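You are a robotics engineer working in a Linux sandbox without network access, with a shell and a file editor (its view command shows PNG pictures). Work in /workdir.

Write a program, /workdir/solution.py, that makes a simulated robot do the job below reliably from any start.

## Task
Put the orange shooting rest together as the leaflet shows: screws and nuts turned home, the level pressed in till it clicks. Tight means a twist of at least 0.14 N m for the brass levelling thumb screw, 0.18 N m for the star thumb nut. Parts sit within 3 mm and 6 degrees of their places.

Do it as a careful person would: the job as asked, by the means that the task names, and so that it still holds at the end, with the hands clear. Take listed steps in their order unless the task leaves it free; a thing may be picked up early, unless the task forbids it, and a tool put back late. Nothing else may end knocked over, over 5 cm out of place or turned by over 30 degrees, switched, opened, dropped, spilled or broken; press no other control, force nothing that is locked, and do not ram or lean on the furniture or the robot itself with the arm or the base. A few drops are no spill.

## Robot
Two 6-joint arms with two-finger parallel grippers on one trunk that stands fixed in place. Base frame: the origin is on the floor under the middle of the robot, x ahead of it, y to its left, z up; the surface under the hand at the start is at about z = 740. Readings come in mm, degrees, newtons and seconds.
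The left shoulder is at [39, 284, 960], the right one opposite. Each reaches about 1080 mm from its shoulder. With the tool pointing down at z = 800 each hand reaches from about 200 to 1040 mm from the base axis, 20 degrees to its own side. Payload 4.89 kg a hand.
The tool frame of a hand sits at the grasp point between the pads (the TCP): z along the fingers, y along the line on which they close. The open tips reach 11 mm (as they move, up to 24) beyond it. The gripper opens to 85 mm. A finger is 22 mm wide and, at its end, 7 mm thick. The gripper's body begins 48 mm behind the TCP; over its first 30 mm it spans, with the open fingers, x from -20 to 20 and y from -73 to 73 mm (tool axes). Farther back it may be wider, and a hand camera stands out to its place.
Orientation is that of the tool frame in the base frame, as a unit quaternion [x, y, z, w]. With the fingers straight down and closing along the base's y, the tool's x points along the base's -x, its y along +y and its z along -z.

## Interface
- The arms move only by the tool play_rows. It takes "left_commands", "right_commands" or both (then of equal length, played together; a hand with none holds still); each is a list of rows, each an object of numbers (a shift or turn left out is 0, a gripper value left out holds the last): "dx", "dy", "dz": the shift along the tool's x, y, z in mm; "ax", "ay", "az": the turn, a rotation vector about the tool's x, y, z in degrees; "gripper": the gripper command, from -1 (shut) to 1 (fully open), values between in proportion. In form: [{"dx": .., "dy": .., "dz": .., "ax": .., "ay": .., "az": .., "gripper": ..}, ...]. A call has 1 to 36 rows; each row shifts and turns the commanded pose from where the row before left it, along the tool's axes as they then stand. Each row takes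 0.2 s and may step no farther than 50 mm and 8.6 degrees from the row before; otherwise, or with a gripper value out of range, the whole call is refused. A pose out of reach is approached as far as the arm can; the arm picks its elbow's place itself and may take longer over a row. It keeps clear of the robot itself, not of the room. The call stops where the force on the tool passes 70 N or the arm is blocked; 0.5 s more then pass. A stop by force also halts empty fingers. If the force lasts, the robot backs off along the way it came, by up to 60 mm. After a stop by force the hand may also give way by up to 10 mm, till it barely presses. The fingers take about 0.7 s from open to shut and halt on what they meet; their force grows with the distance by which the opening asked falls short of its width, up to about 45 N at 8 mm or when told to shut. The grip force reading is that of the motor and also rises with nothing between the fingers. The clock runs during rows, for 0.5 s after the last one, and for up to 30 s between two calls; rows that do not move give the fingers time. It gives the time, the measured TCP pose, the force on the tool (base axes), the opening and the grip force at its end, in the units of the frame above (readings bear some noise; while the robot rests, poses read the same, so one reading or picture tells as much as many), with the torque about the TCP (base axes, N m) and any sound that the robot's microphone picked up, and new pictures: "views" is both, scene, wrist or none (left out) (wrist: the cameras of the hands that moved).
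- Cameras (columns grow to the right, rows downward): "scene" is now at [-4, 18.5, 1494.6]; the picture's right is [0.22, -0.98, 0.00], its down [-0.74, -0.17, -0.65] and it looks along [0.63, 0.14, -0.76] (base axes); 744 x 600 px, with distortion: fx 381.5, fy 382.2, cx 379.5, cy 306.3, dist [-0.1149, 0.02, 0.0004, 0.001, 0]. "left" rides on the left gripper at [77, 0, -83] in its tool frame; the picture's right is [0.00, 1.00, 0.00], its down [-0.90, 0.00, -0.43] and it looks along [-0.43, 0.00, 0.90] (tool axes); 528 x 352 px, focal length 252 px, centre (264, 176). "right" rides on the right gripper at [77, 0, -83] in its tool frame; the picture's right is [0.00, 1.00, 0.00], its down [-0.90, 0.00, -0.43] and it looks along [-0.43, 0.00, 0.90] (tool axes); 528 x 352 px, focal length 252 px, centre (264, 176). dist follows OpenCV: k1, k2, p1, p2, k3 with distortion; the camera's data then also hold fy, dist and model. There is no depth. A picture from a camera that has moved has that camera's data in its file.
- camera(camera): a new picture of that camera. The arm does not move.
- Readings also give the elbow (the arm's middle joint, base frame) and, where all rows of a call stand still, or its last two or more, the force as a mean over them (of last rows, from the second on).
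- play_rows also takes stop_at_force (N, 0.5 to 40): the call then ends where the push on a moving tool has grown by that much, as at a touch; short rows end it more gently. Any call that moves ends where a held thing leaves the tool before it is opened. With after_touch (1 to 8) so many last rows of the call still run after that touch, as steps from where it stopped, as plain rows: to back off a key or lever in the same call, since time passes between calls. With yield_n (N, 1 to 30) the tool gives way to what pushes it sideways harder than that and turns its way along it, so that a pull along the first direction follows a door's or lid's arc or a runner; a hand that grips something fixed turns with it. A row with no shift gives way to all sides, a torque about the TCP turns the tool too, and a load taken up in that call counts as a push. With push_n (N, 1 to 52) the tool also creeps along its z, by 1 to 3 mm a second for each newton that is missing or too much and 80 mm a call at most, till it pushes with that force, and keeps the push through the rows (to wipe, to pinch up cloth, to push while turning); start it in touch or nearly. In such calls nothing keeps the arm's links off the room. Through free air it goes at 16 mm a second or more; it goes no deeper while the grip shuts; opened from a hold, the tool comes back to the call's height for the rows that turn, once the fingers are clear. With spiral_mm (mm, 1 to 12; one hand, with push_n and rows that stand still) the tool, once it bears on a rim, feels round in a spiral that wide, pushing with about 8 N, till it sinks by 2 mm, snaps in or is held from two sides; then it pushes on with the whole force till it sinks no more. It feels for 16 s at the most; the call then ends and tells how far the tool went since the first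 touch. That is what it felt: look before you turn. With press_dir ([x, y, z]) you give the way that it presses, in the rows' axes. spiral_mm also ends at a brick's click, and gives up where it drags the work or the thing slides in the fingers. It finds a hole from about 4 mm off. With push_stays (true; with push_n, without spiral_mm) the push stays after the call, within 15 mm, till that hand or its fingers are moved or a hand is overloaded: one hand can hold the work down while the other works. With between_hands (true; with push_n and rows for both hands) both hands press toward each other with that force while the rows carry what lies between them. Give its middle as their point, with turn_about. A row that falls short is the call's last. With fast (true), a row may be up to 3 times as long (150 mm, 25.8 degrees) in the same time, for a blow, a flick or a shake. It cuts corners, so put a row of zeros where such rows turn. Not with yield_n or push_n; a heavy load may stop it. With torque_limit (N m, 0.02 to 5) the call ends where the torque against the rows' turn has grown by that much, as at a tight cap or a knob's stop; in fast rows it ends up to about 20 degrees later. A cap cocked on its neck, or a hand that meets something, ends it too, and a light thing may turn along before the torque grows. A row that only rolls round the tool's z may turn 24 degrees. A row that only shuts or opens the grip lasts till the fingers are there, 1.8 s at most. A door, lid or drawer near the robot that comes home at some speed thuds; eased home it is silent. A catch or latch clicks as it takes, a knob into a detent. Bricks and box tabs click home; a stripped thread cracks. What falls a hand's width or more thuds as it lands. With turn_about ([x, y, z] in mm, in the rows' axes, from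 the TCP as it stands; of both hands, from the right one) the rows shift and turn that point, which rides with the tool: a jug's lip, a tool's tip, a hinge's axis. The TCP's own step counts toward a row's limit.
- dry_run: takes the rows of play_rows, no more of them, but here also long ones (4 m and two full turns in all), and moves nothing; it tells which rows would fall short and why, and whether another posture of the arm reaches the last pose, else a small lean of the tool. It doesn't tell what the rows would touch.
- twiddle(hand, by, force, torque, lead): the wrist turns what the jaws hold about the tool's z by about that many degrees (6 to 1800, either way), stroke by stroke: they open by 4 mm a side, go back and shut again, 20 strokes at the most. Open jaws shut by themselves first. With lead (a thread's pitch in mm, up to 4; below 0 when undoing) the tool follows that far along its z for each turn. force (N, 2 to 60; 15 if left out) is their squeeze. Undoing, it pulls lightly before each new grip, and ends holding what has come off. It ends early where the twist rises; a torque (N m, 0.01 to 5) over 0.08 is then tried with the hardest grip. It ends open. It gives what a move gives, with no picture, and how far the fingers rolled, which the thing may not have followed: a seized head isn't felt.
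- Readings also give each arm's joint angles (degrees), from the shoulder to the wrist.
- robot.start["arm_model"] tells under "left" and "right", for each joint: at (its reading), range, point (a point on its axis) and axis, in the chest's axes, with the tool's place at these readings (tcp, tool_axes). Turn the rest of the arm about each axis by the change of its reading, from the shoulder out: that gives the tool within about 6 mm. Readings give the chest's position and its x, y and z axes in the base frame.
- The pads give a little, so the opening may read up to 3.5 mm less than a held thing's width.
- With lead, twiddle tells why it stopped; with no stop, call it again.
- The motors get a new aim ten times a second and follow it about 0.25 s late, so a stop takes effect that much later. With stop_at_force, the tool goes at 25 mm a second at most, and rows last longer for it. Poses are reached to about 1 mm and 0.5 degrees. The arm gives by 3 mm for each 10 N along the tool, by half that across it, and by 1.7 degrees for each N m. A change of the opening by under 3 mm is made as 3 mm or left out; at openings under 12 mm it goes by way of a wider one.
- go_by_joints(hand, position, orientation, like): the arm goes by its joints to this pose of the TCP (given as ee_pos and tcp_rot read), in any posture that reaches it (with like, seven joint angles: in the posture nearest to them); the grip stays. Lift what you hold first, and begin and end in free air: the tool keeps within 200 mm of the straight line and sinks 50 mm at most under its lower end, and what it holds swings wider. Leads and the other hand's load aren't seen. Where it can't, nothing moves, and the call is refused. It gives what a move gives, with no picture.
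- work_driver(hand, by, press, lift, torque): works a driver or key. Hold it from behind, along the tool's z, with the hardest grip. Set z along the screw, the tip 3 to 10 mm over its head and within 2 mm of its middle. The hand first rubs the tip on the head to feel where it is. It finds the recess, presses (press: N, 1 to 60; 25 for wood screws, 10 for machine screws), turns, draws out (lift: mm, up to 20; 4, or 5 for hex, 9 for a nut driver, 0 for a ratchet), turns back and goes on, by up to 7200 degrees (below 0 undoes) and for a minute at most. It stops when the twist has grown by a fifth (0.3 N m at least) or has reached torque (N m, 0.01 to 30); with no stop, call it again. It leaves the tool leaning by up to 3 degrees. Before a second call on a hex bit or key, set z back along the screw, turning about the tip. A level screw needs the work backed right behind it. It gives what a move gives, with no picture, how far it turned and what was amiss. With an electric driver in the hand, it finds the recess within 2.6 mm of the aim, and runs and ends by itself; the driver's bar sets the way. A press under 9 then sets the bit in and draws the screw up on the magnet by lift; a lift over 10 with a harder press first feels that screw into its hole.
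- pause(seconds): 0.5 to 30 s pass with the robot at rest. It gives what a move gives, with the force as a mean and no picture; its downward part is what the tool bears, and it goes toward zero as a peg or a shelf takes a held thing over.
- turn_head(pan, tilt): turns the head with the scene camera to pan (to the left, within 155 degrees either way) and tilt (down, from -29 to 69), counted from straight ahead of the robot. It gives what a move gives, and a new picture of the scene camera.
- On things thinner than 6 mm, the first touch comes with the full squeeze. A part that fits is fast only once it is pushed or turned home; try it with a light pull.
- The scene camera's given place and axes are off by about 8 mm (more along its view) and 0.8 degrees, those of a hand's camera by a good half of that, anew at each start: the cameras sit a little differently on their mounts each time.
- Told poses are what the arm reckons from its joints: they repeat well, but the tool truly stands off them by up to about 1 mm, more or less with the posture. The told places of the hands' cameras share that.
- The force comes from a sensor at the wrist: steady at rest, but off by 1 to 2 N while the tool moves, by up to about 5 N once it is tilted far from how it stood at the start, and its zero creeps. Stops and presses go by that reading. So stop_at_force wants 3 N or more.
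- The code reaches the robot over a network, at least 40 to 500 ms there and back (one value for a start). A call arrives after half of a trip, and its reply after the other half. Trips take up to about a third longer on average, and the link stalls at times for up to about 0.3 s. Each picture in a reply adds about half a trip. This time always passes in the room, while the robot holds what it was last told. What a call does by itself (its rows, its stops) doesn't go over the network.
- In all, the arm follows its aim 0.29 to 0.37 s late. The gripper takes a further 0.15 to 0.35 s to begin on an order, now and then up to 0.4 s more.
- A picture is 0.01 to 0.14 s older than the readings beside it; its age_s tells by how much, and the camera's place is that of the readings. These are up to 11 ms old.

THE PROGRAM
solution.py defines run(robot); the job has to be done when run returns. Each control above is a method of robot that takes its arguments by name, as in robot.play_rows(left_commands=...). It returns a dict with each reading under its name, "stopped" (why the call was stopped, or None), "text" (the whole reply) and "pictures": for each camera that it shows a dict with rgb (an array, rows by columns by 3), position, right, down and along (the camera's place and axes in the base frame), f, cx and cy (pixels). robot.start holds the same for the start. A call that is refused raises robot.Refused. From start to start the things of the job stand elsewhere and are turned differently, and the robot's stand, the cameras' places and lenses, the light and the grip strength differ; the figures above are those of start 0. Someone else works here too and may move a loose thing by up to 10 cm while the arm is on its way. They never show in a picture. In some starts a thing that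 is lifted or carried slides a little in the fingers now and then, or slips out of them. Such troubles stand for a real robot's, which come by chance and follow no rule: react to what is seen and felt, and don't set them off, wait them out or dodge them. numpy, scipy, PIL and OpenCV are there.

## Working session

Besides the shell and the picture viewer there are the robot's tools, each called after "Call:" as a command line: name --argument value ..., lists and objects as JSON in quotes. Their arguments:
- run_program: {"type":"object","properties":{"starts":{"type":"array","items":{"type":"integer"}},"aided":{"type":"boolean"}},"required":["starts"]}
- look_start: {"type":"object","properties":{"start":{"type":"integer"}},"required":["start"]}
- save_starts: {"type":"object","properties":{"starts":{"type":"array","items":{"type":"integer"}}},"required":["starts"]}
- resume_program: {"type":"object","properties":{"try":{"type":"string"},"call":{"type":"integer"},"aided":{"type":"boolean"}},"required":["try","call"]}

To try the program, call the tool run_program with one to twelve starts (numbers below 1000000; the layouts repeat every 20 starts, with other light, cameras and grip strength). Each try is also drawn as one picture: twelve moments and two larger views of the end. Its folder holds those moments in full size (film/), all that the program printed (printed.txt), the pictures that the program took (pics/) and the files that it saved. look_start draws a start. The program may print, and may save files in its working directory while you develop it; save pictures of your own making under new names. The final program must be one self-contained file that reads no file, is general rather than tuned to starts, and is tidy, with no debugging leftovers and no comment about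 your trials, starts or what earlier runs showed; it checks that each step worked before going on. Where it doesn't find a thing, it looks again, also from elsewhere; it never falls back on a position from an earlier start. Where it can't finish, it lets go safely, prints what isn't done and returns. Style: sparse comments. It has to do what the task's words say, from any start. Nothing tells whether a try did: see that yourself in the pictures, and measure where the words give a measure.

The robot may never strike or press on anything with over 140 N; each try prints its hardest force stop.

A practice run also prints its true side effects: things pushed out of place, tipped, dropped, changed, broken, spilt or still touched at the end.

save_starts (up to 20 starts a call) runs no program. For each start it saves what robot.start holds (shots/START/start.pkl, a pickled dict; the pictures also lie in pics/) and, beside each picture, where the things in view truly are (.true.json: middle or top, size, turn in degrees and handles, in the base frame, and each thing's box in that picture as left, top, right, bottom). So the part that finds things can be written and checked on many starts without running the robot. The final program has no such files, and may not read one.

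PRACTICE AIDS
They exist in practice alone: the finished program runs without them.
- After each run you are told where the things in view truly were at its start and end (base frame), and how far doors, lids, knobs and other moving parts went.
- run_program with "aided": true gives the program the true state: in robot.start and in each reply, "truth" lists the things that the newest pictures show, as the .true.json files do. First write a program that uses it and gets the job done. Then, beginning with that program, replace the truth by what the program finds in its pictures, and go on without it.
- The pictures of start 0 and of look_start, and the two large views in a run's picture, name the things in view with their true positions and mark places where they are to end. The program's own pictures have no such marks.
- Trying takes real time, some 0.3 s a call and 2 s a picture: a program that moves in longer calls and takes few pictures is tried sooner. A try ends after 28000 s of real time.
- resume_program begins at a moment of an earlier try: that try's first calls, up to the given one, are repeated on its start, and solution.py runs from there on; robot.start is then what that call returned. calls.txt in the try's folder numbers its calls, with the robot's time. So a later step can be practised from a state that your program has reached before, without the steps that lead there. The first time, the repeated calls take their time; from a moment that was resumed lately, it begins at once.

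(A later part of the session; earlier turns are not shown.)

```bash
cd /workdir && cat src/c_vision.py
```

```text
# ---------------------------------------------------------------- pictures

# Mean and spread of log red/green, log blue/green and log brightness, counted from the board's grey.
GREY = ((0, 0, 0.02), (0.02, 0.02, 0.14))
TONES = {
    'board': [GREY, ((0, 0, -0.35), (0.025, 0.03, 0.22))],
    'wood': [((0.24, -0.35, -0.15), (0.03, 0.05, 0.2)), ((0.25, -0.36, -0.55), (0.04, 0.06, 0.3))],
    'orange': [((0.77, -0.54, -0.88), (0.1, 0.17, 0.35))],
    'brass': [((0.3, -1.0, -0.5), (0.1, 0.25, 0.4)), ((0.15, -0.65, 0.3), (0.1, 0.25, 0.3))],
    'steel': [((0, 0.02, -0.3), (0.025, 0.03, 0.4)), ((0.1, -0.12, -0.7), (0.08, 0.13, 0.35)), GREY],
    'black': [((0, 0.02, -1.2), (0.03, 0.04, 0.3)), ((0.2, -0.3, -1.6), (0.13, 0.25, 0.45))],
    'leather': [((0.4, -0.4, -0.89), (0.05, 0.09, 0.28))],
    'white': [((0.02, -0.04, 0.1), (0.02, 0.03, 0.22)), GREY],
    'green': [((-0.18, -1.2, 0.2), (0.05, 0.4, 0.22))],
    'red': [((1.03, -0.07, -1.07), (0.15, 0.07, 0.22))],
    'hole': [((0.08, -0.06, -1.1), (0.1, 0.12, 0.6))],
    None: [((0.15, -0.2, -0.3), (0.2, 0.3, 0.6))],
}
AREA = 0.12
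# What gives a part away from afar: its tones, their height over the table, and the weight of stray edges.
SIGNS = {'ring': (['brass'], [3], 0), 'wheel': (['black', 'steel'], [8], 1), 'pin': (['red'], [9], 0),
         'washer': (['white'], [3], 0.5), 'cradle': (['black'], [20, 38], 0), 'bag': (['leather'], [35], 0),
         'column': (['black'], [22, 54], 0.3), 'screw': (['brass'], [15, 45], 0), 'nut': (['black'], [12, 27], 0),
         'level': (['green', 'black'], [14], 0), 'jaw': (['steel'], [8], 1.5)}


def pose_of(picture):
    return rigid(np.transpose([picture[key] for key in ('right', 'down', 'along', 'position')]))


def sample(image, uv):
    uv = uv.astype(np.float32)
    return cv2.remap(image, uv[..., 0], uv[..., 1], cv2.INTER_LINEAR, borderMode=cv2.BORDER_REPLICATE)


class View:
    """A picture from a hand camera, and what the known things lead one to expect in it."""

    def __init__(self, picture, arm):
        self.arm, self.tool, self.gap, self.told = arm, arm.pose, arm.gap, pose_of(picture)
        self.focal, self.middle = picture['f'], np.array([picture['cx'], picture['cy']])
        self.image = cv2.GaussianBlur(np.sqrt(picture['rgb'].astype(np.float32) / 255 + 0.01), (0, 0), 0.7)
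        self.size = np.array(self.image.shape[1::-1])
        self.likelihoods = {}
        self.place()

    def place(self):
        self.pose = shift(*self.arm.bias) @ self.told @ self.arm.mount
        self.eye, self.back = self.pose[:3, 3], inv(self.pose)

    def afresh(self):
        """Forgets what was worked out with an earlier calibration."""
        self.__dict__.pop('colour', None)
        self.likelihoods = {}
        return self

    def project(self, points):
        local = apply(self.back, points)
        depth = np.maximum(local[..., 2], 1)
        return local[..., :2] / depth[..., None] * self.focal + self.middle, depth

    def render(self, solids):
        """The depth and the number of the nearest solid at each pixel."""
        u, v = ((np.arange(0.5, n, 2, dtype=np.float32) - c) / self.focal for n, c in zip(self.size, self.middle))
        depth, index = np.full((len(v), len(u)), 3000, np.float32), np.full((len(v), len(u)), -1, np.int16)
        for i, s in enumerate(solids):
            uv, z = self.project(s.corners)
            least, most = (uv.min(0), uv.max(0) + 2) if z.min() > 1 else ((0, 0), self.size)
            (u0, v0), (u1, v1) = np.clip([least, most], 0, self.size).astype(int) // 2
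            if z.max() > 1 and u0 < u1 and v0 < v1:
                n = (s.normals @ self.pose[:3, :3]).astype(np.float32)[..., None, None]
                rate = n[:, 0] * u[u0:u1] + (n[:, 1] * v[v0:v1, None] + n[:, 2] + 1e-7)
                room = (s.offsets - s.normals @ self.eye).astype(np.float32)
                if room.min() < 0:
                    near = rate / np.where(abs(room) < 1e-3, 1e-3, room)[:, None, None]
                    enter = near[room < 0].min(0)
                    hit = (enter > near[room >= 0].max(0)) & (enter * depth[v0:v1, u0:u1] > 1)
                    depth[v0:v1, u0:u1][hit], index[v0:v1, u0:u1][hit] = 1 / enter[hit], i
        return [a.repeat(2, 0).repeat(2, 1) for a in (depth, index)]

    def expect(self, solids, margin=3):
        """Takes the solids as the background against which a thing is looked for."""
        self.place()
        fingers, body = hand_model(round(self.gap))
        hand = cv2.erode(self.render(moved(fingers + body[:-3], self.tool))[0], np.ones((2 * margin + 1,) * 2))
        depth, index = self.render(solids)
        self.depth = np.minimum(depth, hand)
        self.depth[:3], self.depth[-3:], self.depth[:, :3], self.depth[:, -3:] = 0, 0, 0, 0
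        self.behind = np.array([s.tone for s in solids] + ['black', None], object)
        self.index = np.where(hand < depth, len(solids), index).astype(np.int16)
        self.maps = {}
        return self

    def colour(self):
        """Log red/green, log blue/green and log brightness, counted from the board's grey."""
        logs = 2 * np.log(self.image) - self.arm.grey
        return np.dstack([logs[..., 0] - logs[..., 1], logs[..., 2] - logs[..., 1], logs[..., 1]]).astype(np.float32)

    def grain(self):
        """The strength of edges, times the cosine and sine of twice their direction."""
        dx, dy = (cv2.Sobel(self.image, -1, k, 1 - k, scale=0.125) for k in (1, 0))
        xx, xy, yy = (np.sum(a * b, -1) for a, b in ((dx, dx), (dx, dy), (dy, dy)))
        return np.dstack([xx - yy, 2 * xy]) / (xx + yy + 0.02 ** 2)[..., None]

    def likelihood(self, tone):
        if tone not in self.likelihoods:
            total = 0.03
            for mean, spread in np.float32(TONES[tone]):
                d = cv2.transform(cv2.transform(self.colour, np.c_[np.eye(3), -mean] / spread[:, None]) ** 2, np.ones((1, 3)))
                total = total + cv2.pow(1 + d / 6, -4.5) / np.float32(14 * spread.prod() * len(TONES[tone]))
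            self.likelihoods[tone] = total
        return self.likelihoods[tone]

    def evidence(self, tone):
        """For each pixel, from -1 to 1: how much more it looks like this tone than like the background."""
        if not self.maps:
            self.maps[None] = np.max([self.likelihood(t) * cv2.dilate(np.uint8(self.behind == t)[self.index], np.ones((4, 4)))
                                      for t in set(self.behind)], 0)
        if tone not in self.maps:
            evidence = np.tanh(np.log(self.likelihood(tone) / self.maps[None]) / 3)
            self.maps[tone] = np.minimum(evidence, np.float32(np.where(self.behind == None, 0.25, 1))[self.index])
        return self.maps[tone]

    def sees(self, points):
        uv, depth = self.project(points)
        u, v = np.moveaxis(np.clip(uv + 0.5, 0, self.size - 1).astype(int), -1, 0)
        return depth < self.depth[v, u] + 4

    def outline(self, shape, pose):
        """The edge samples in sight: point, pixel, normal, length in pixels and whether on the silhouette."""
        eye = apply(inv(pose), self.eye)
        rows = shape.edges_from(eye)
        points = apply(pose, rows[:, :3])
        uv = self.project(points)[0]
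        along = (self.project(apply(pose, rows[:, :3] + 0.1 * rows[:, 3:6]))[0] - uv) * 10
        ray = eye - rows[:, :3]
        rim = np.sum(ray * rows[:, 6:9], 1) * np.sum(ray * rows[:, 9:12], 1) < 0
        return points, uv, unit(along)[:, ::-1] * (-1, 1), norm(along) * rows[:, 12], rim

    def match(self, uv, normal, reach):
        """The offset and strength of the best edge within reach along each normal."""
        steps = np.arange(-reach - 1, reach + 1.01, 0.5)
        line = uv[:, None] + normal[:, None] * steps[:, None]
        side = normal[:, None, ::-1] * (-1, 1)
        left, right = sample(self.image, line - side), sample(self.image, line + side)
        profile = (left + right + sample(self.image, line)) / 3
        slope = norm(profile[:, 2:] - profile[:, :-2])
        a, b, c = slope[:, :-2], slope[:, 1:-1], slope[:, 2:]
        strength = b ** 2 / (b ** 2 + 0.022 ** 2 + 0.5 * norm(left - right)[:, 2:-2] ** 2) * ((b > a) & (b >= c))
        best = np.argmax(strength * b ** 0.25 * np.exp(-1.45 * (steps[2:-2] / reach) ** 2), 1)
        a, b, c, strength = (k[np.arange(len(uv)), best] for k in (a, b, c, strength))
        return steps[2:-2][best] + 0.25 * (a - c) / np.minimum(a - 2 * b + c, -1e-6) * (strength > 0), strength

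    def residuals(self, shape, pose, reach):
        """For each edge sample: its point, the pixels it moves per mm, its offset and its weight."""
        points, uv, normal, length, _ = self.outline(shape, pose)
        seen = self.sees(points)
        if not seen.any():
            return np.zeros((0, 3)), np.zeros((0, 3)), np.zeros(0), np.zeros(0)
        points, uv, normal, length = points[seen], uv[seen], normal[seen], length[seen]
        offset, strength = self.match(uv, normal, reach)
        depth = (points - self.eye) @ self.pose[:3, 2]
        rate = np.c_[normal * self.focal, -np.sum(normal * (uv - self.middle), 1)] / depth[:, None]
        return points, rate @ self.pose[:3, :3].T, offset, strength * np.minimum(length / 4, 1)

    def surface(self, shape, pose):
        """The surface samples that face the camera: point, pixel, area in pixels and tone."""
        rows, tones = shape.skin
        eye = apply(inv(pose), self.eye)
        facing = np.sum(unit(eye - rows[:, :3]) * rows[:, 3:6], 1)
        keep = np.nonzero((facing > 0.15) & (tones != None))[0]
        keep = keep[~shape.hides(rows[keep, :3], eye)]
        points = apply(pose, rows[keep, :3])
        uv, depth = self.project(points)
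        return points, uv, rows[keep, 6] * facing[keep] * (self.focal / depth) ** 2, tones[keep]

    def support(self, shape, pose):
        """The evidence for the shape at this pose, and the most that there could be in sight."""
        points, uv, normal, length, rim = self.outline(shape, pose)
        length = length * self.sees(points)
        if length.sum() < 5:
            return 0.0, 0.0
        offset, strength = self.match(uv, normal, 2)
        doubt = np.where(rim, 0.35, 0.2) * shape.contrast
        found, most = length @ (strength * np.exp(-offset ** 2 / 2) - doubt), length @ (1 - doubt)
        points, uv, area, tones = self.surface(shape, pose)
        area = area * self.sees(points) * AREA * norm(apply(pose, shape.centre) - self.eye) / self.focal
        for tone in set(tones):
            evidence = sample(self.evidence(tone), uv[None, tones == tone])[0]
            found, most = found + area[tones == tone] @ evidence, most + area[tones == tone] @ abs(evidence)
        mask = np.zeros(self.depth.shape, np.uint8)
        for solid in shape.solids:
            cv2.fillConvexPoly(mask, cv2.convexHull(np.int32(self.project(apply(pose, solid.corners))[0] + 0.5)), 1)
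        around = cv2.dilate(mask, np.ones((11, 11))) > cv2.dilate(mask, np.ones((5, 5)))
        spill = np.max([self.evidence(t)[around] for t in set(tones)] + [np.zeros(around.sum())], 0) ** 2
        return found - 0.3 * spill.sum(), most


def twist_rows(points, rate, frame):
    """How each edge sample moves when its body is shifted along, and turned about, the frame's axes."""
    return np.c_[rate @ frame[:3, :3], np.radians(np.cross(points - frame[:3, 3], rate)) @ frame[:3, :3]]


def stepped(frame, x):
    return frame @ shift(*x[:3]) @ turn(x[3:6])


def solve(rows, offset, weight, reach, spread, drift):
    """A robust least-squares step, with a prior that pulls back what has drifted."""
    step, prior = np.zeros(len(spread)), 0.5 / np.asarray(spread, float) ** 2
    for _ in range(6):
        w = weight / (1 + ((offset - rows @ step) / (0.3 * reach)) ** 2)
        step = np.linalg.solve(rows.T @ (rows * w[:, None]) + np.diag(prior), rows.T @ (w * offset) - prior * drift)
    return step


def refine(shape, pose, views, spread=(5, 5, 5, 8, 8, 8), frame=None, reaches=(5, 4, 3, 2, 2), riders=()):
    """Fits the shape's edges to the pictures; `spread` is how freely it may shift and turn in the frame."""
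    frame = shift(*apply(pose, shape.centre)) if frame is None else frame
    local, x = inv(frame) @ pose, np.zeros(6)
    bodies = [(shape, np.eye(4))] + [(part.kind.shape, inv(pose) @ part.pose) for part in riders]
    for reach in reaches:
        samples = [view.residuals(body, pose @ T, reach) for view in views for body, T in bodies]
        points, rate, offset, weight = map(np.concatenate, zip(*samples))
        x += solve(twist_rows(points, rate, placed(frame, apply(frame, x[:3]))), offset, weight, reach, spread, x)
        pose = stepped(frame, x) @ local
    return pose


def calibrate(arms, views, bench):
    """Fits the cameras' mounts, the arms' offsets and the bench's pose to pictures from many sides."""
    spread = [20, 20, 5, 0.01, 0.01, 3] + [3, 3, 5, 0.5, 0.5, 0.5, 0.3, 0.3, 0.3] * 2
    x = np.zeros(len(spread))
    for reach in (14, 12, 10, 7, 5, 4, 3, 2, 2, 2):
        blocks = []
        for view, shape in itertools.product(views, (TRIPOD, HOLDERS)):
            view.place()
            points, rate, offset, weight = view.residuals(shape, stepped(bench, x), reach)
            own = np.c_[-twist_rows(points, rate, view.pose), -rate]
            rows = np.hstack([twist_rows(points, rate, stepped(bench, x))] + [own * (arm is view.arm) for arm in arms])
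            blocks.append((rows, offset, weight * 60 / (60 + weight.sum())))
        x += solve(*map(np.concatenate, zip(*blocks)), reach, spread, x)
        for arm, own in zip(arms, x[6:].reshape(2, 9)):
            arm.mount, arm.bias = stepped(np.eye(4), own), own[6:].copy()
    return stepped(bench, x)


def support(shape, pose, views):
    found, most = np.sum([v.support(shape, pose) for v in views], 0)
    return found, found / max(most, 60)


def sweep(shape, poses, offsets, views, cell):
    """The rough evidence for the shape at each pose, shifted by each offset."""
    centre = apply(poses[0], shape.centre)
    scores = np.zeros((len(poses), len(offsets)), np.float32)
    for view in views:
        middle, depth = view.project(centre)
        pixels = cell * view.focal / depth
        moves = np.rint((view.project(centre + offsets)[0] - middle) / pixels).astype(int)
        reach = abs(moves).max()
        if depth < 60 or reach > 80:
            continue
        half = int(1.6 * shape.radius / cell) + reach + 3
        grid = middle + pixels * np.moveaxis(np.mgrid[-half:half + 1, -half:half + 1], 0, -1)[..., ::-1]
        free = (view.depth > depth - 0.6 * shape.radius).astype(np.float32)
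        tones = list(set(shape.skin[1]) - {None})
        layers = [view.grain[..., 0], view.grain[..., 1], 1] + [view.evidence(t) for t in tones]
        layers = [sample(cv2.GaussianBlur(free * a, (0, 0), 0.6 * pixels), grid) for a in layers]
        windows = sliding_window_view(np.array(layers), (2 * reach + 1,) * 2, (1, 2))
        for i, pose in enumerate(poses):
            _, edge_uv, n, length, rim = view.outline(shape, pose)
            _, uv, area, tone = view.surface(shape, pose)
            length = length * np.where(rim, 1, 0.6) * max(1, pixels / 2)
            weights = np.r_[length * (n[:, 0] ** 2 - n[:, 1] ** 2), length * 2 * n[:, 0] * n[:, 1], -0.1 * length,
                            area * AREA * depth / view.focal]
            layer = np.r_[np.repeat([0, 1, 2], len(n)), [3 + tones.index(t) for t in tone]].astype(int)
            at = np.rint((np.vstack([edge_uv] * 3 + [uv]) - middle) / pixels).astype(int) + half - reach
            u, v = np.clip(at, 0, windows.shape[1] - 1).T
            plane = np.tensordot(weights.astype(np.float32), windows[layer, v, u], 1)
            scores[i] += plane[moves[:, 1] + reach, moves[:, 0] + reach]
    return scores


def best_fit(shape, poses, views, **options):
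    """Refines each pose; gives the best one, its evidence and its quality."""
    fitted = [refine(shape, pose, views, **options) for pose in poses]
    return max(((pose, *support(shape, pose, views)) for pose in fitted), key=lambda fit: fit[1])


def leaders(poses, offsets, scores, count):
    return [shift(*offsets[scores[i].argmax()]) @ poses[i] for i in np.argsort(-scores.max(1))[:count]]


@functools.cache
def attitudes(kind, wobbling):
    """The ways in which a part may lie, spaced closely enough for a sweep."""
    step = 15 if kind.shape.radius < 60 else 10
    tilts = [np.eye(4)]
    for tilt in range(14, kind.wobble + 7, 14) if wobbling else ():
        tilts += [turn((np.cos(a), np.sin(a), 0), tilt) for a in np.radians(range(0, 360, 60 if tilt < 20 else 45))]
    found = np.zeros((0, 4, 4))
    for rest in kind.rests:
        for tilt, yaw in itertools.product(tilts if rest is kind.rests[0] else tilts[:1], range(-60, 300, step)):
            T = turn(Z, yaw) @ tilt @ rest
            if np.einsum('aij,bij->ab', found, T @ kind.symmetry).max(initial=0) < 2 + 2 * np.cos(np.radians(0.6 * step)):
                found = np.concatenate([found, [T]])
    return found


def recognise(kind, views, centre, span, world, thorough=True):
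    """Looks for a part that lies in any way near a point."""
    shape = kind.rough
    cell = max(2.0, shape.radius / 16, min(norm(v.eye - centre) for v in views) / 140)
    poses = np.array([shift(*centre) @ T @ shift(*-shape.centre) for T in attitudes(kind, thorough)])
    steps = np.arange(-round(span / cell), round(span / cell) + 1) * cell
    low = world.bench[2, 3] + TABLE - centre[2]
    heights = np.arange(max(low + 1, -45), max(low + shape.radius + 32, 14), cell)
    offsets = np.array(list(itertools.product(steps, steps, heights)))
    scores = sweep(shape, poses, offsets, views, cell)
    corners = carried(poses, shape.corners[::1 + len(shape.corners) // 60])
    floor = np.array([(corners[..., 2] - world.floor(corners + (x, y, 0))).min(1) for x in steps for y in steps])
    hover = (floor.T[:, :, None] + heights).reshape(len(poses), -1)
    scores -= abs(scores).max() * (np.clip(-hover / cell - 1.5, 0, 8) * 0.1 + np.clip(hover / cell - 1.5, 0, 3) * 0.03)
    pose = best_fit(kind.shape, leaders(poses, offsets, scores, 6), views)[0]
    middle = shift(*apply(pose, shape.centre))
    nudges = [np.eye(4)] + [turn(axis, a) for axis in (X, Y, Z) for a in (-7, 7) if thorough]
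    poses = np.array([middle @ T @ inv(middle) @ pose for T in nudges])
    offsets = np.array(list(itertools.product((-cell, 0, cell), repeat=3)))
    return best_fit(kind.shape, [pose] + leaders(poses, offsets, sweep(shape, poses, offsets, views, cell), 3), views)


def candidates(kind, views, world, count, near=None):
    """The likeliest places on the table for a part of this kind."""
    step, (tones, heights, edges) = 4, SIGNS[kind.name]
    grid = apply(world.bench, np.moveaxis(np.mgrid[-436:200:step, -490:700:step, :len(heights)], 0, -1))
    grid[..., 2] = world.floor(grid) + heights
    total, weight = 0, 0.2
    for view in views:
        plain = np.uint8([t in ('board', 'wood') for t in view.behind])[view.index]
        plain = cv2.erode(plain * (cv2.morphologyEx(view.index, cv2.MORPH_GRADIENT, np.ones((3, 3))) == 0), np.ones((3, 3)))
        novel = np.max([view.evidence(t) for t in tones], 0).clip(0) + edges * plain * norm(view.grain) ** 2
        uv, depth = view.project(grid)
        seen = view.sees(grid) * (300 / np.maximum(depth, 200)) ** 2
        total = total + seen * np.sqrt(0.05 + sample(novel, uv.reshape(len(uv), -1, 2)).reshape(seen.shape))
        weight = weight + seen
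    heat = ndimage.gaussian_filter((total / weight) ** 2, np.array([1, 1, 0]) * min(kind.shape.radius / 3.5, 20) / step)
    peaks = (heat == ndimage.maximum_filter(heat, 5)) & (True if near is None else norm((grid - near)[..., :2]) < 170)
    return grid[peaks][np.argsort(-heat[peaks])[:count]]


def showing(views, point, count):
    """The views that show a point best, from different sides."""
    around = point + 12 * np.array([Z, X + Z, Z - X, Y + Z, Z - Y])
    worth = {v: v.sees(around).mean() ** 2 / norm(v.eye - point) for v in views}
    chosen = []
    for _ in range(count):
        apart = {v: min([angle(v.eye - point, c.eye - point) for c in chosen] + [30]) for v in views}
        best = max(views, key=lambda v: worth[v] * apart[v])
        if worth[best] * apart[best] > 0.005:
            chosen.append(best)
    return chosen


def spot_tripod(picture):
    """The rough pose of the bench in a scene picture, and how well its orange tripod matches."""
    step, top = 4, 752
    grid = np.mgrid[300:1200:step, -600:600:step, top + 25:top + 26].transpose(1, 2, 3, 0)[:, :, 0]
    local = apply(inv(pose_of(picture)), grid)
    lens = np.array([[picture['f'], 0, picture['cx']], [0, picture.get('fy', picture['f']), picture['cy']], [0, 0, 1]])
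    uv = cv2.projectPoints(local.reshape(-1, 3), np.zeros(3), np.zeros(3), lens, np.array(picture.get('dist', [0.0] * 5)))[0]
    logs = np.log(cv2.GaussianBlur(picture['rgb'].astype(np.float32), (0, 0), 0.8) + 8)
    red = logs[..., 0] - logs[..., 1]
    orange = sample(np.clip((red - np.median(red) - 0.3) / 0.2, 0, 1), uv.reshape(*grid.shape[:2], 2))
    plan, found = np.mgrid[-160:161:step, -160:161:step, 18:19].reshape(3, -1).T, []
    for yaw in range(-60, 60, 3):
        pattern = np.float32(TRIPOD.distance(apply(turn(Z, -yaw), plan)) < 2).reshape(81, 81)
        match = cv2.filter2D(orange, -1, (pattern * 1.3 - 0.3) / pattern.sum())
        found.append((placed(turn(Z, yaw), (*grid.reshape(-1, 3)[match.argmax(), :2], top)), match.max()))
    return max(found, key=lambda f: f[1])
```

```bash
cd /workdir && cat src/a_geom.py
```

```text
"""Puts the shooting rest together, step by step as its leaflet shows.

Lengths are in mm, angles in degrees, poses are 4 x 4 matrices in the robot's base frame.
Parts are found by fitting solid models of them to pictures from the hand cameras.
"""
import contextlib
import copy
import functools
import itertools
import re

import cv2
import numpy as np
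from numpy.lib.stride_tricks import sliding_window_view
from scipy import ndimage
from scipy.spatial.transform import Rotation

X, Y, Z = np.eye(3)


# ---------------------------------------------------------------- geometry

def norm(v):
    return np.linalg.norm(v, axis=-1)


def unit(v):
    v = np.asarray(v, float)
    return v / np.maximum(norm(v), 1e-9)[..., None]


def shift(x=0.0, y=0.0, z=0.0):
    T = np.eye(4)
    T[:3, 3] = x, y, z
    return T


def turn(axis, degrees=1.0):
    T = np.eye(4)
    T[:3, :3] = cv2.Rodrigues(np.radians(degrees) * np.asarray(axis, float))[0]
    return T


def inv(T):
    out = np.eye(4)
    out[:3, :3] = T[:3, :3].T
    out[:3, 3] = -T[:3, 3] @ T[:3, :3]
    return out


def apply(T, points):
    return np.asarray(points, float) @ T[:3, :3].T + T[:3, 3]


def placed(T, point):
    out = T.copy()
    out[:3, 3] = point
    return out


def rigid(T):
    """The pose with its axes made exactly square and of unit length."""
    u, _, vt = np.linalg.svd(T[:3, :3])
    out = shift(*T[:3, 3])
    out[:3, :3] = u @ vt
    return out


def rotvec(T):
    return Rotation.from_matrix(T[:3, :3]).as_rotvec(degrees=True)


def angle(a, b):
    return np.degrees(np.arccos(np.clip(np.sum(unit(a) * unit(b), axis=-1), -1, 1)))


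def swing(a, b):
    """The least rotation that takes direction a to direction b."""
    axis = np.cross(a, b)
    if norm(axis) < 1e-6:
        axis = np.cross(a, X if abs(unit(a)[0]) < 0.9 else Y)
    return turn(unit(axis), angle(a, b))


def circle(radius, x=0.0, y=0.0, sides=None):
    sides = sides or (16 if radius < 5.3 else 28)
    a = 2 * np.pi * np.arange(sides) / sides
    radius *= 2 / (1 + np.cos(np.pi / sides))
    return np.c_[x + radius * np.cos(a), y + radius * np.sin(a)]


def rectangle(x0, x1, y0, y1):
    return np.array([(x0, y0), (x1, y0), (x1, y1), (x0, y1)], float)


def level(outline, z):
    return np.c_[outline, np.full(len(outline), float(z))]


def spaced(a, b, step):
    n = int(norm(b - a) / step + 0.63) or 1
    return a + (b - a) * ((np.arange(n) + 0.5) / n)[:, None]


class Solid:
    """A convex piece between two outlines with matching corners."""

    def __init__(self, low, high, tone):
        self.low, self.high, self.tone = np.asarray(low, float), np.asarray(high, float), tone
        self.corners = np.vstack([self.low, self.high])
        self.centre = self.corners.mean(0)
        self.radius = norm(self.corners - self.centre).max()
        self.least, self.most = self.corners.min(0), self.corners.max(0)
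        next_low, next_high = np.roll(self.low, -1, 0), np.roll(self.high, -1, 0)
        sides = np.cross(next_high - self.low, self.high - next_low)
        caps = [np.cross(self.low, next_low).sum(0), np.cross(self.high, next_high).sum(0)]
        middles = np.vstack([(self.low + next_high) / 2, self.low.mean(0), self.high.mean(0)])
        normals = unit(np.vstack([sides, *caps]))
        self.normals = normals * np.sign(np.sum(normals * (middles - self.centre), 1))[:, None]
        self.offsets = np.sum(self.normals * middles, 1)

    def moved(self, T):
        return Solid(apply(T, self.low), apply(T, self.high), self.tone)

    def edges(self):
        n = len(self.low)
        for i in range(n):
            j = (i + 1) % n
            yield self.low[i], self.low[j], self.normals[i], self.normals[n]
            yield self.high[i], self.high[j], self.normals[i], self.normals[n + 1]
            yield self.low[j], self.high[j], self.normals[i], self.normals[j]

    def skin(self, step):
        """Rows of point, normal and area, spread over the surface."""
        n, rows = len(self.low), []
        for i in range(n):
            j = (i + 1) % n
            a = spaced(self.low[i], self.low[j], step)
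            b = self.high[i] + (self.high[j] - self.high[i]) * ((np.arange(len(a)) + 0.5) / len(a))[:, None]
            points = np.vstack([spaced(p, q, step) for p, q in zip(a, b)])
            area = norm(np.cross(self.high[j] - self.low[i], self.high[i] - self.low[j])) / 2
            rows.append(np.c_[points, np.tile([*self.normals[i], area / len(points)], (len(points), 1))])
        for outline, normal in ((self.low, self.normals[n]), (self.high, self.normals[n + 1])):
            u = unit(outline[1] - outline[0])
            v = np.cross(normal, u)
            us, vs = (outline - outline[0]) @ u, (outline - outline[0]) @ v
            grid = spaced(us.min() * u, us.max() * u, step)[:, None] + spaced(vs.min() * v, vs.max() * v, step)
            points = outline[0] + grid.reshape(-1, 3)
            area = np.ptp(us) * np.ptp(vs) / len(points)
            points = points[(points @ self.normals.T - self.offsets).max(1) < 0.01]
            rows.append(np.c_[points, np.tile([*normal, area], (len(points), 1))])
        return np.vstack(rows)


def prism(outline, z0, z1, tone):
    return Solid(level(outline, z0), level(outline, z1), tone)


def box(x0, x1, y0, y1, z0, z1, tone):
    return prism(rectangle(x0, x1, y0, y1), z0, z1, tone)


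def rod(radius, z0, z1, tone, x=0.0, y=0.0):
    return prism(circle(radius, x, y), z0, z1, tone)


def slab(outline, y0, y1, tone):
    """An outline in the x-z plane, drawn out along y."""
    return prism(np.asarray(outline, float), -y1, -y0, tone).moved(turn(X, 90))


class Mark:
    """The rim of a hole, or a patch of colour, on a face that looks up (or down)."""

    def __init__(self, outline, z, tone=None, up=1):
        self.points, self.normal, self.tone = level(outline, z), Z * up, tone

    def covers(self, points):
        sides = np.cross(np.roll(self.points, -1, 0) - self.points, Z)
        inside = (points @ sides.T - np.sum(sides * self.points, 1)).max(1) < 0
        return inside & (abs(points[:, 2] - self.points[0, 2]) < 0.05)


class Shape:
    """A union of solids, with samples of its edges and of its surface.

    `contrast` tells how plainly its edges show in pictures.
    """

    def __init__(self, solids, marks=(), step=2.5, contrast=1.0):
        self.solids, self.marks, self.step, self.contrast = solids, marks, step, contrast
        self.normals = np.vstack([s.normals for s in solids]).astype(np.float32)
        self.offsets = np.concatenate([s.offsets for s in solids]).astype(np.float32)
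        self.firsts = np.cumsum([0] + [len(s.offsets) for s in solids[:-1]])
        self.corners = np.vstack([s.corners for s in solids])
        self.centre = np.average([s.centre for s in solids], 0, [np.prod(s.most - s.least) for s in solids])
        self.radius = norm(self.corners - self.centre).max()

    def distance(self, points):
        """Signed distance to the surface; it reads short beside corners."""
        beyond = self.normals @ points.T.astype(np.float32) - self.offsets[:, None]
        return np.min([part.max(0) for part in np.split(beyond, self.firsts[1:])], axis=0)

    def hides(self, points, eye):
        room = self.offsets[:, None] - 0.2 - self.normals @ points.T.astype(np.float32)
        rate = self.normals @ (eye - points).T.astype(np.float32)
        rate[abs(rate) < 1e-6] = 1e-6
        at = room / rate
        enter = np.maximum.reduceat(np.where(rate < 0, at, 0), self.firsts)
        leave = np.minimum.reduceat(np.where(rate > 0, at, 1), self.firsts)
        return (leave > np.maximum(enter, 0)).any(0)

    def edges(self):
        """Rows of point, tangent, the normals of both faces, length and sharpness."""
        lines = [edge for s in self.solids for edge in s.edges()]
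        count = len(lines)
        for m in self.marks:
            lines += [(a, b, m.normal, m.normal) for a, b in zip(m.points, np.roll(m.points, -1, 0))]
        rows = []
        for i, (a, b, n1, n2) in enumerate(lines):
            points = spaced(a, b, self.step)
            rest = [*unit(b - a), *n1, *n2, norm(b - a) / len(points), i >= count or n1 @ n2 < 0.82]
            rows.append(np.c_[points, np.tile(rest, (len(points), 1))])
        rows = np.vstack(rows)
        p, n1, n2 = rows[:, :3], rows[:, 6:9], rows[:, 9:12]
        past1, past2, outside = (self.distance(p + 0.3 * d) < 0 for d in (n1 - n2, n2 - n1, n1 + n2))
        crease = outside & (past1 ^ past2) & (self.distance(p) > -0.1)
        free = ~outside & ~past1 & ~past2
        return rows[crease | free | (norm(n1 - n2) < 1e-6) & ~outside]

    def skin(self):
        """Rows of point, normal and area, and the tone at each."""
        rows = [s.skin(self.step * 1.3) for s in self.solids]
        tones = np.concatenate([np.full(len(r), s.tone, object) for r, s in zip(rows, self.solids)])
        rows = np.vstack(rows)
        for m in self.marks:
            tones[m.covers(rows[:, :3])] = m.tone
        keep = self.distance(rows[:, :3] + 0.3 * rows[:, 3:6]) > 0
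        return rows[keep], tones[keep]

    def edges_from(self, eye):
        rows = self.edges
        ray = eye - rows[:, :3]
        front1, front2 = np.sum(ray * rows[:, 6:9], 1) > 0, np.sum(ray * rows[:, 9:12], 1) > 0
        rows = rows[(front1 ^ front2) | front1 & (rows[:, 13] > 0)]
        return rows[~self.hides(rows[:, :3], eye)]


def moved(solids, T):
    return [s.moved(T) for s in solids]


def clearance(points, solids, within):
    """Distance of each point from the solids, counted up to `within`."""
    flat = points.reshape(-1, 3).T
    out = np.full(flat.shape[1], float(within))
    least, most = flat.min(1) - within, flat.max(1) + within
    for s in solids:
        if (s.least < most).all() and (s.most > least).all():
            near = np.nonzero(flat[2] < s.most[2] + within)[0]
            for k in (0, 1):
                near = near[abs(flat[k, near] - (s.least[k] + s.most[k]) / 2) < (s.most[k] - s.least[k]) / 2 + within]
            out[near] = np.minimum(out[near], (s.normals @ flat[:, near] - s.offsets[:, None]).max(0))
    return out.reshape(points.shape[:-1])


def carried(poses, points):
    """The points at each of the poses."""
    return points @ poses[:, :3, :3].transpose(0, 2, 1) + poses[:, None, :3, 3]
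```

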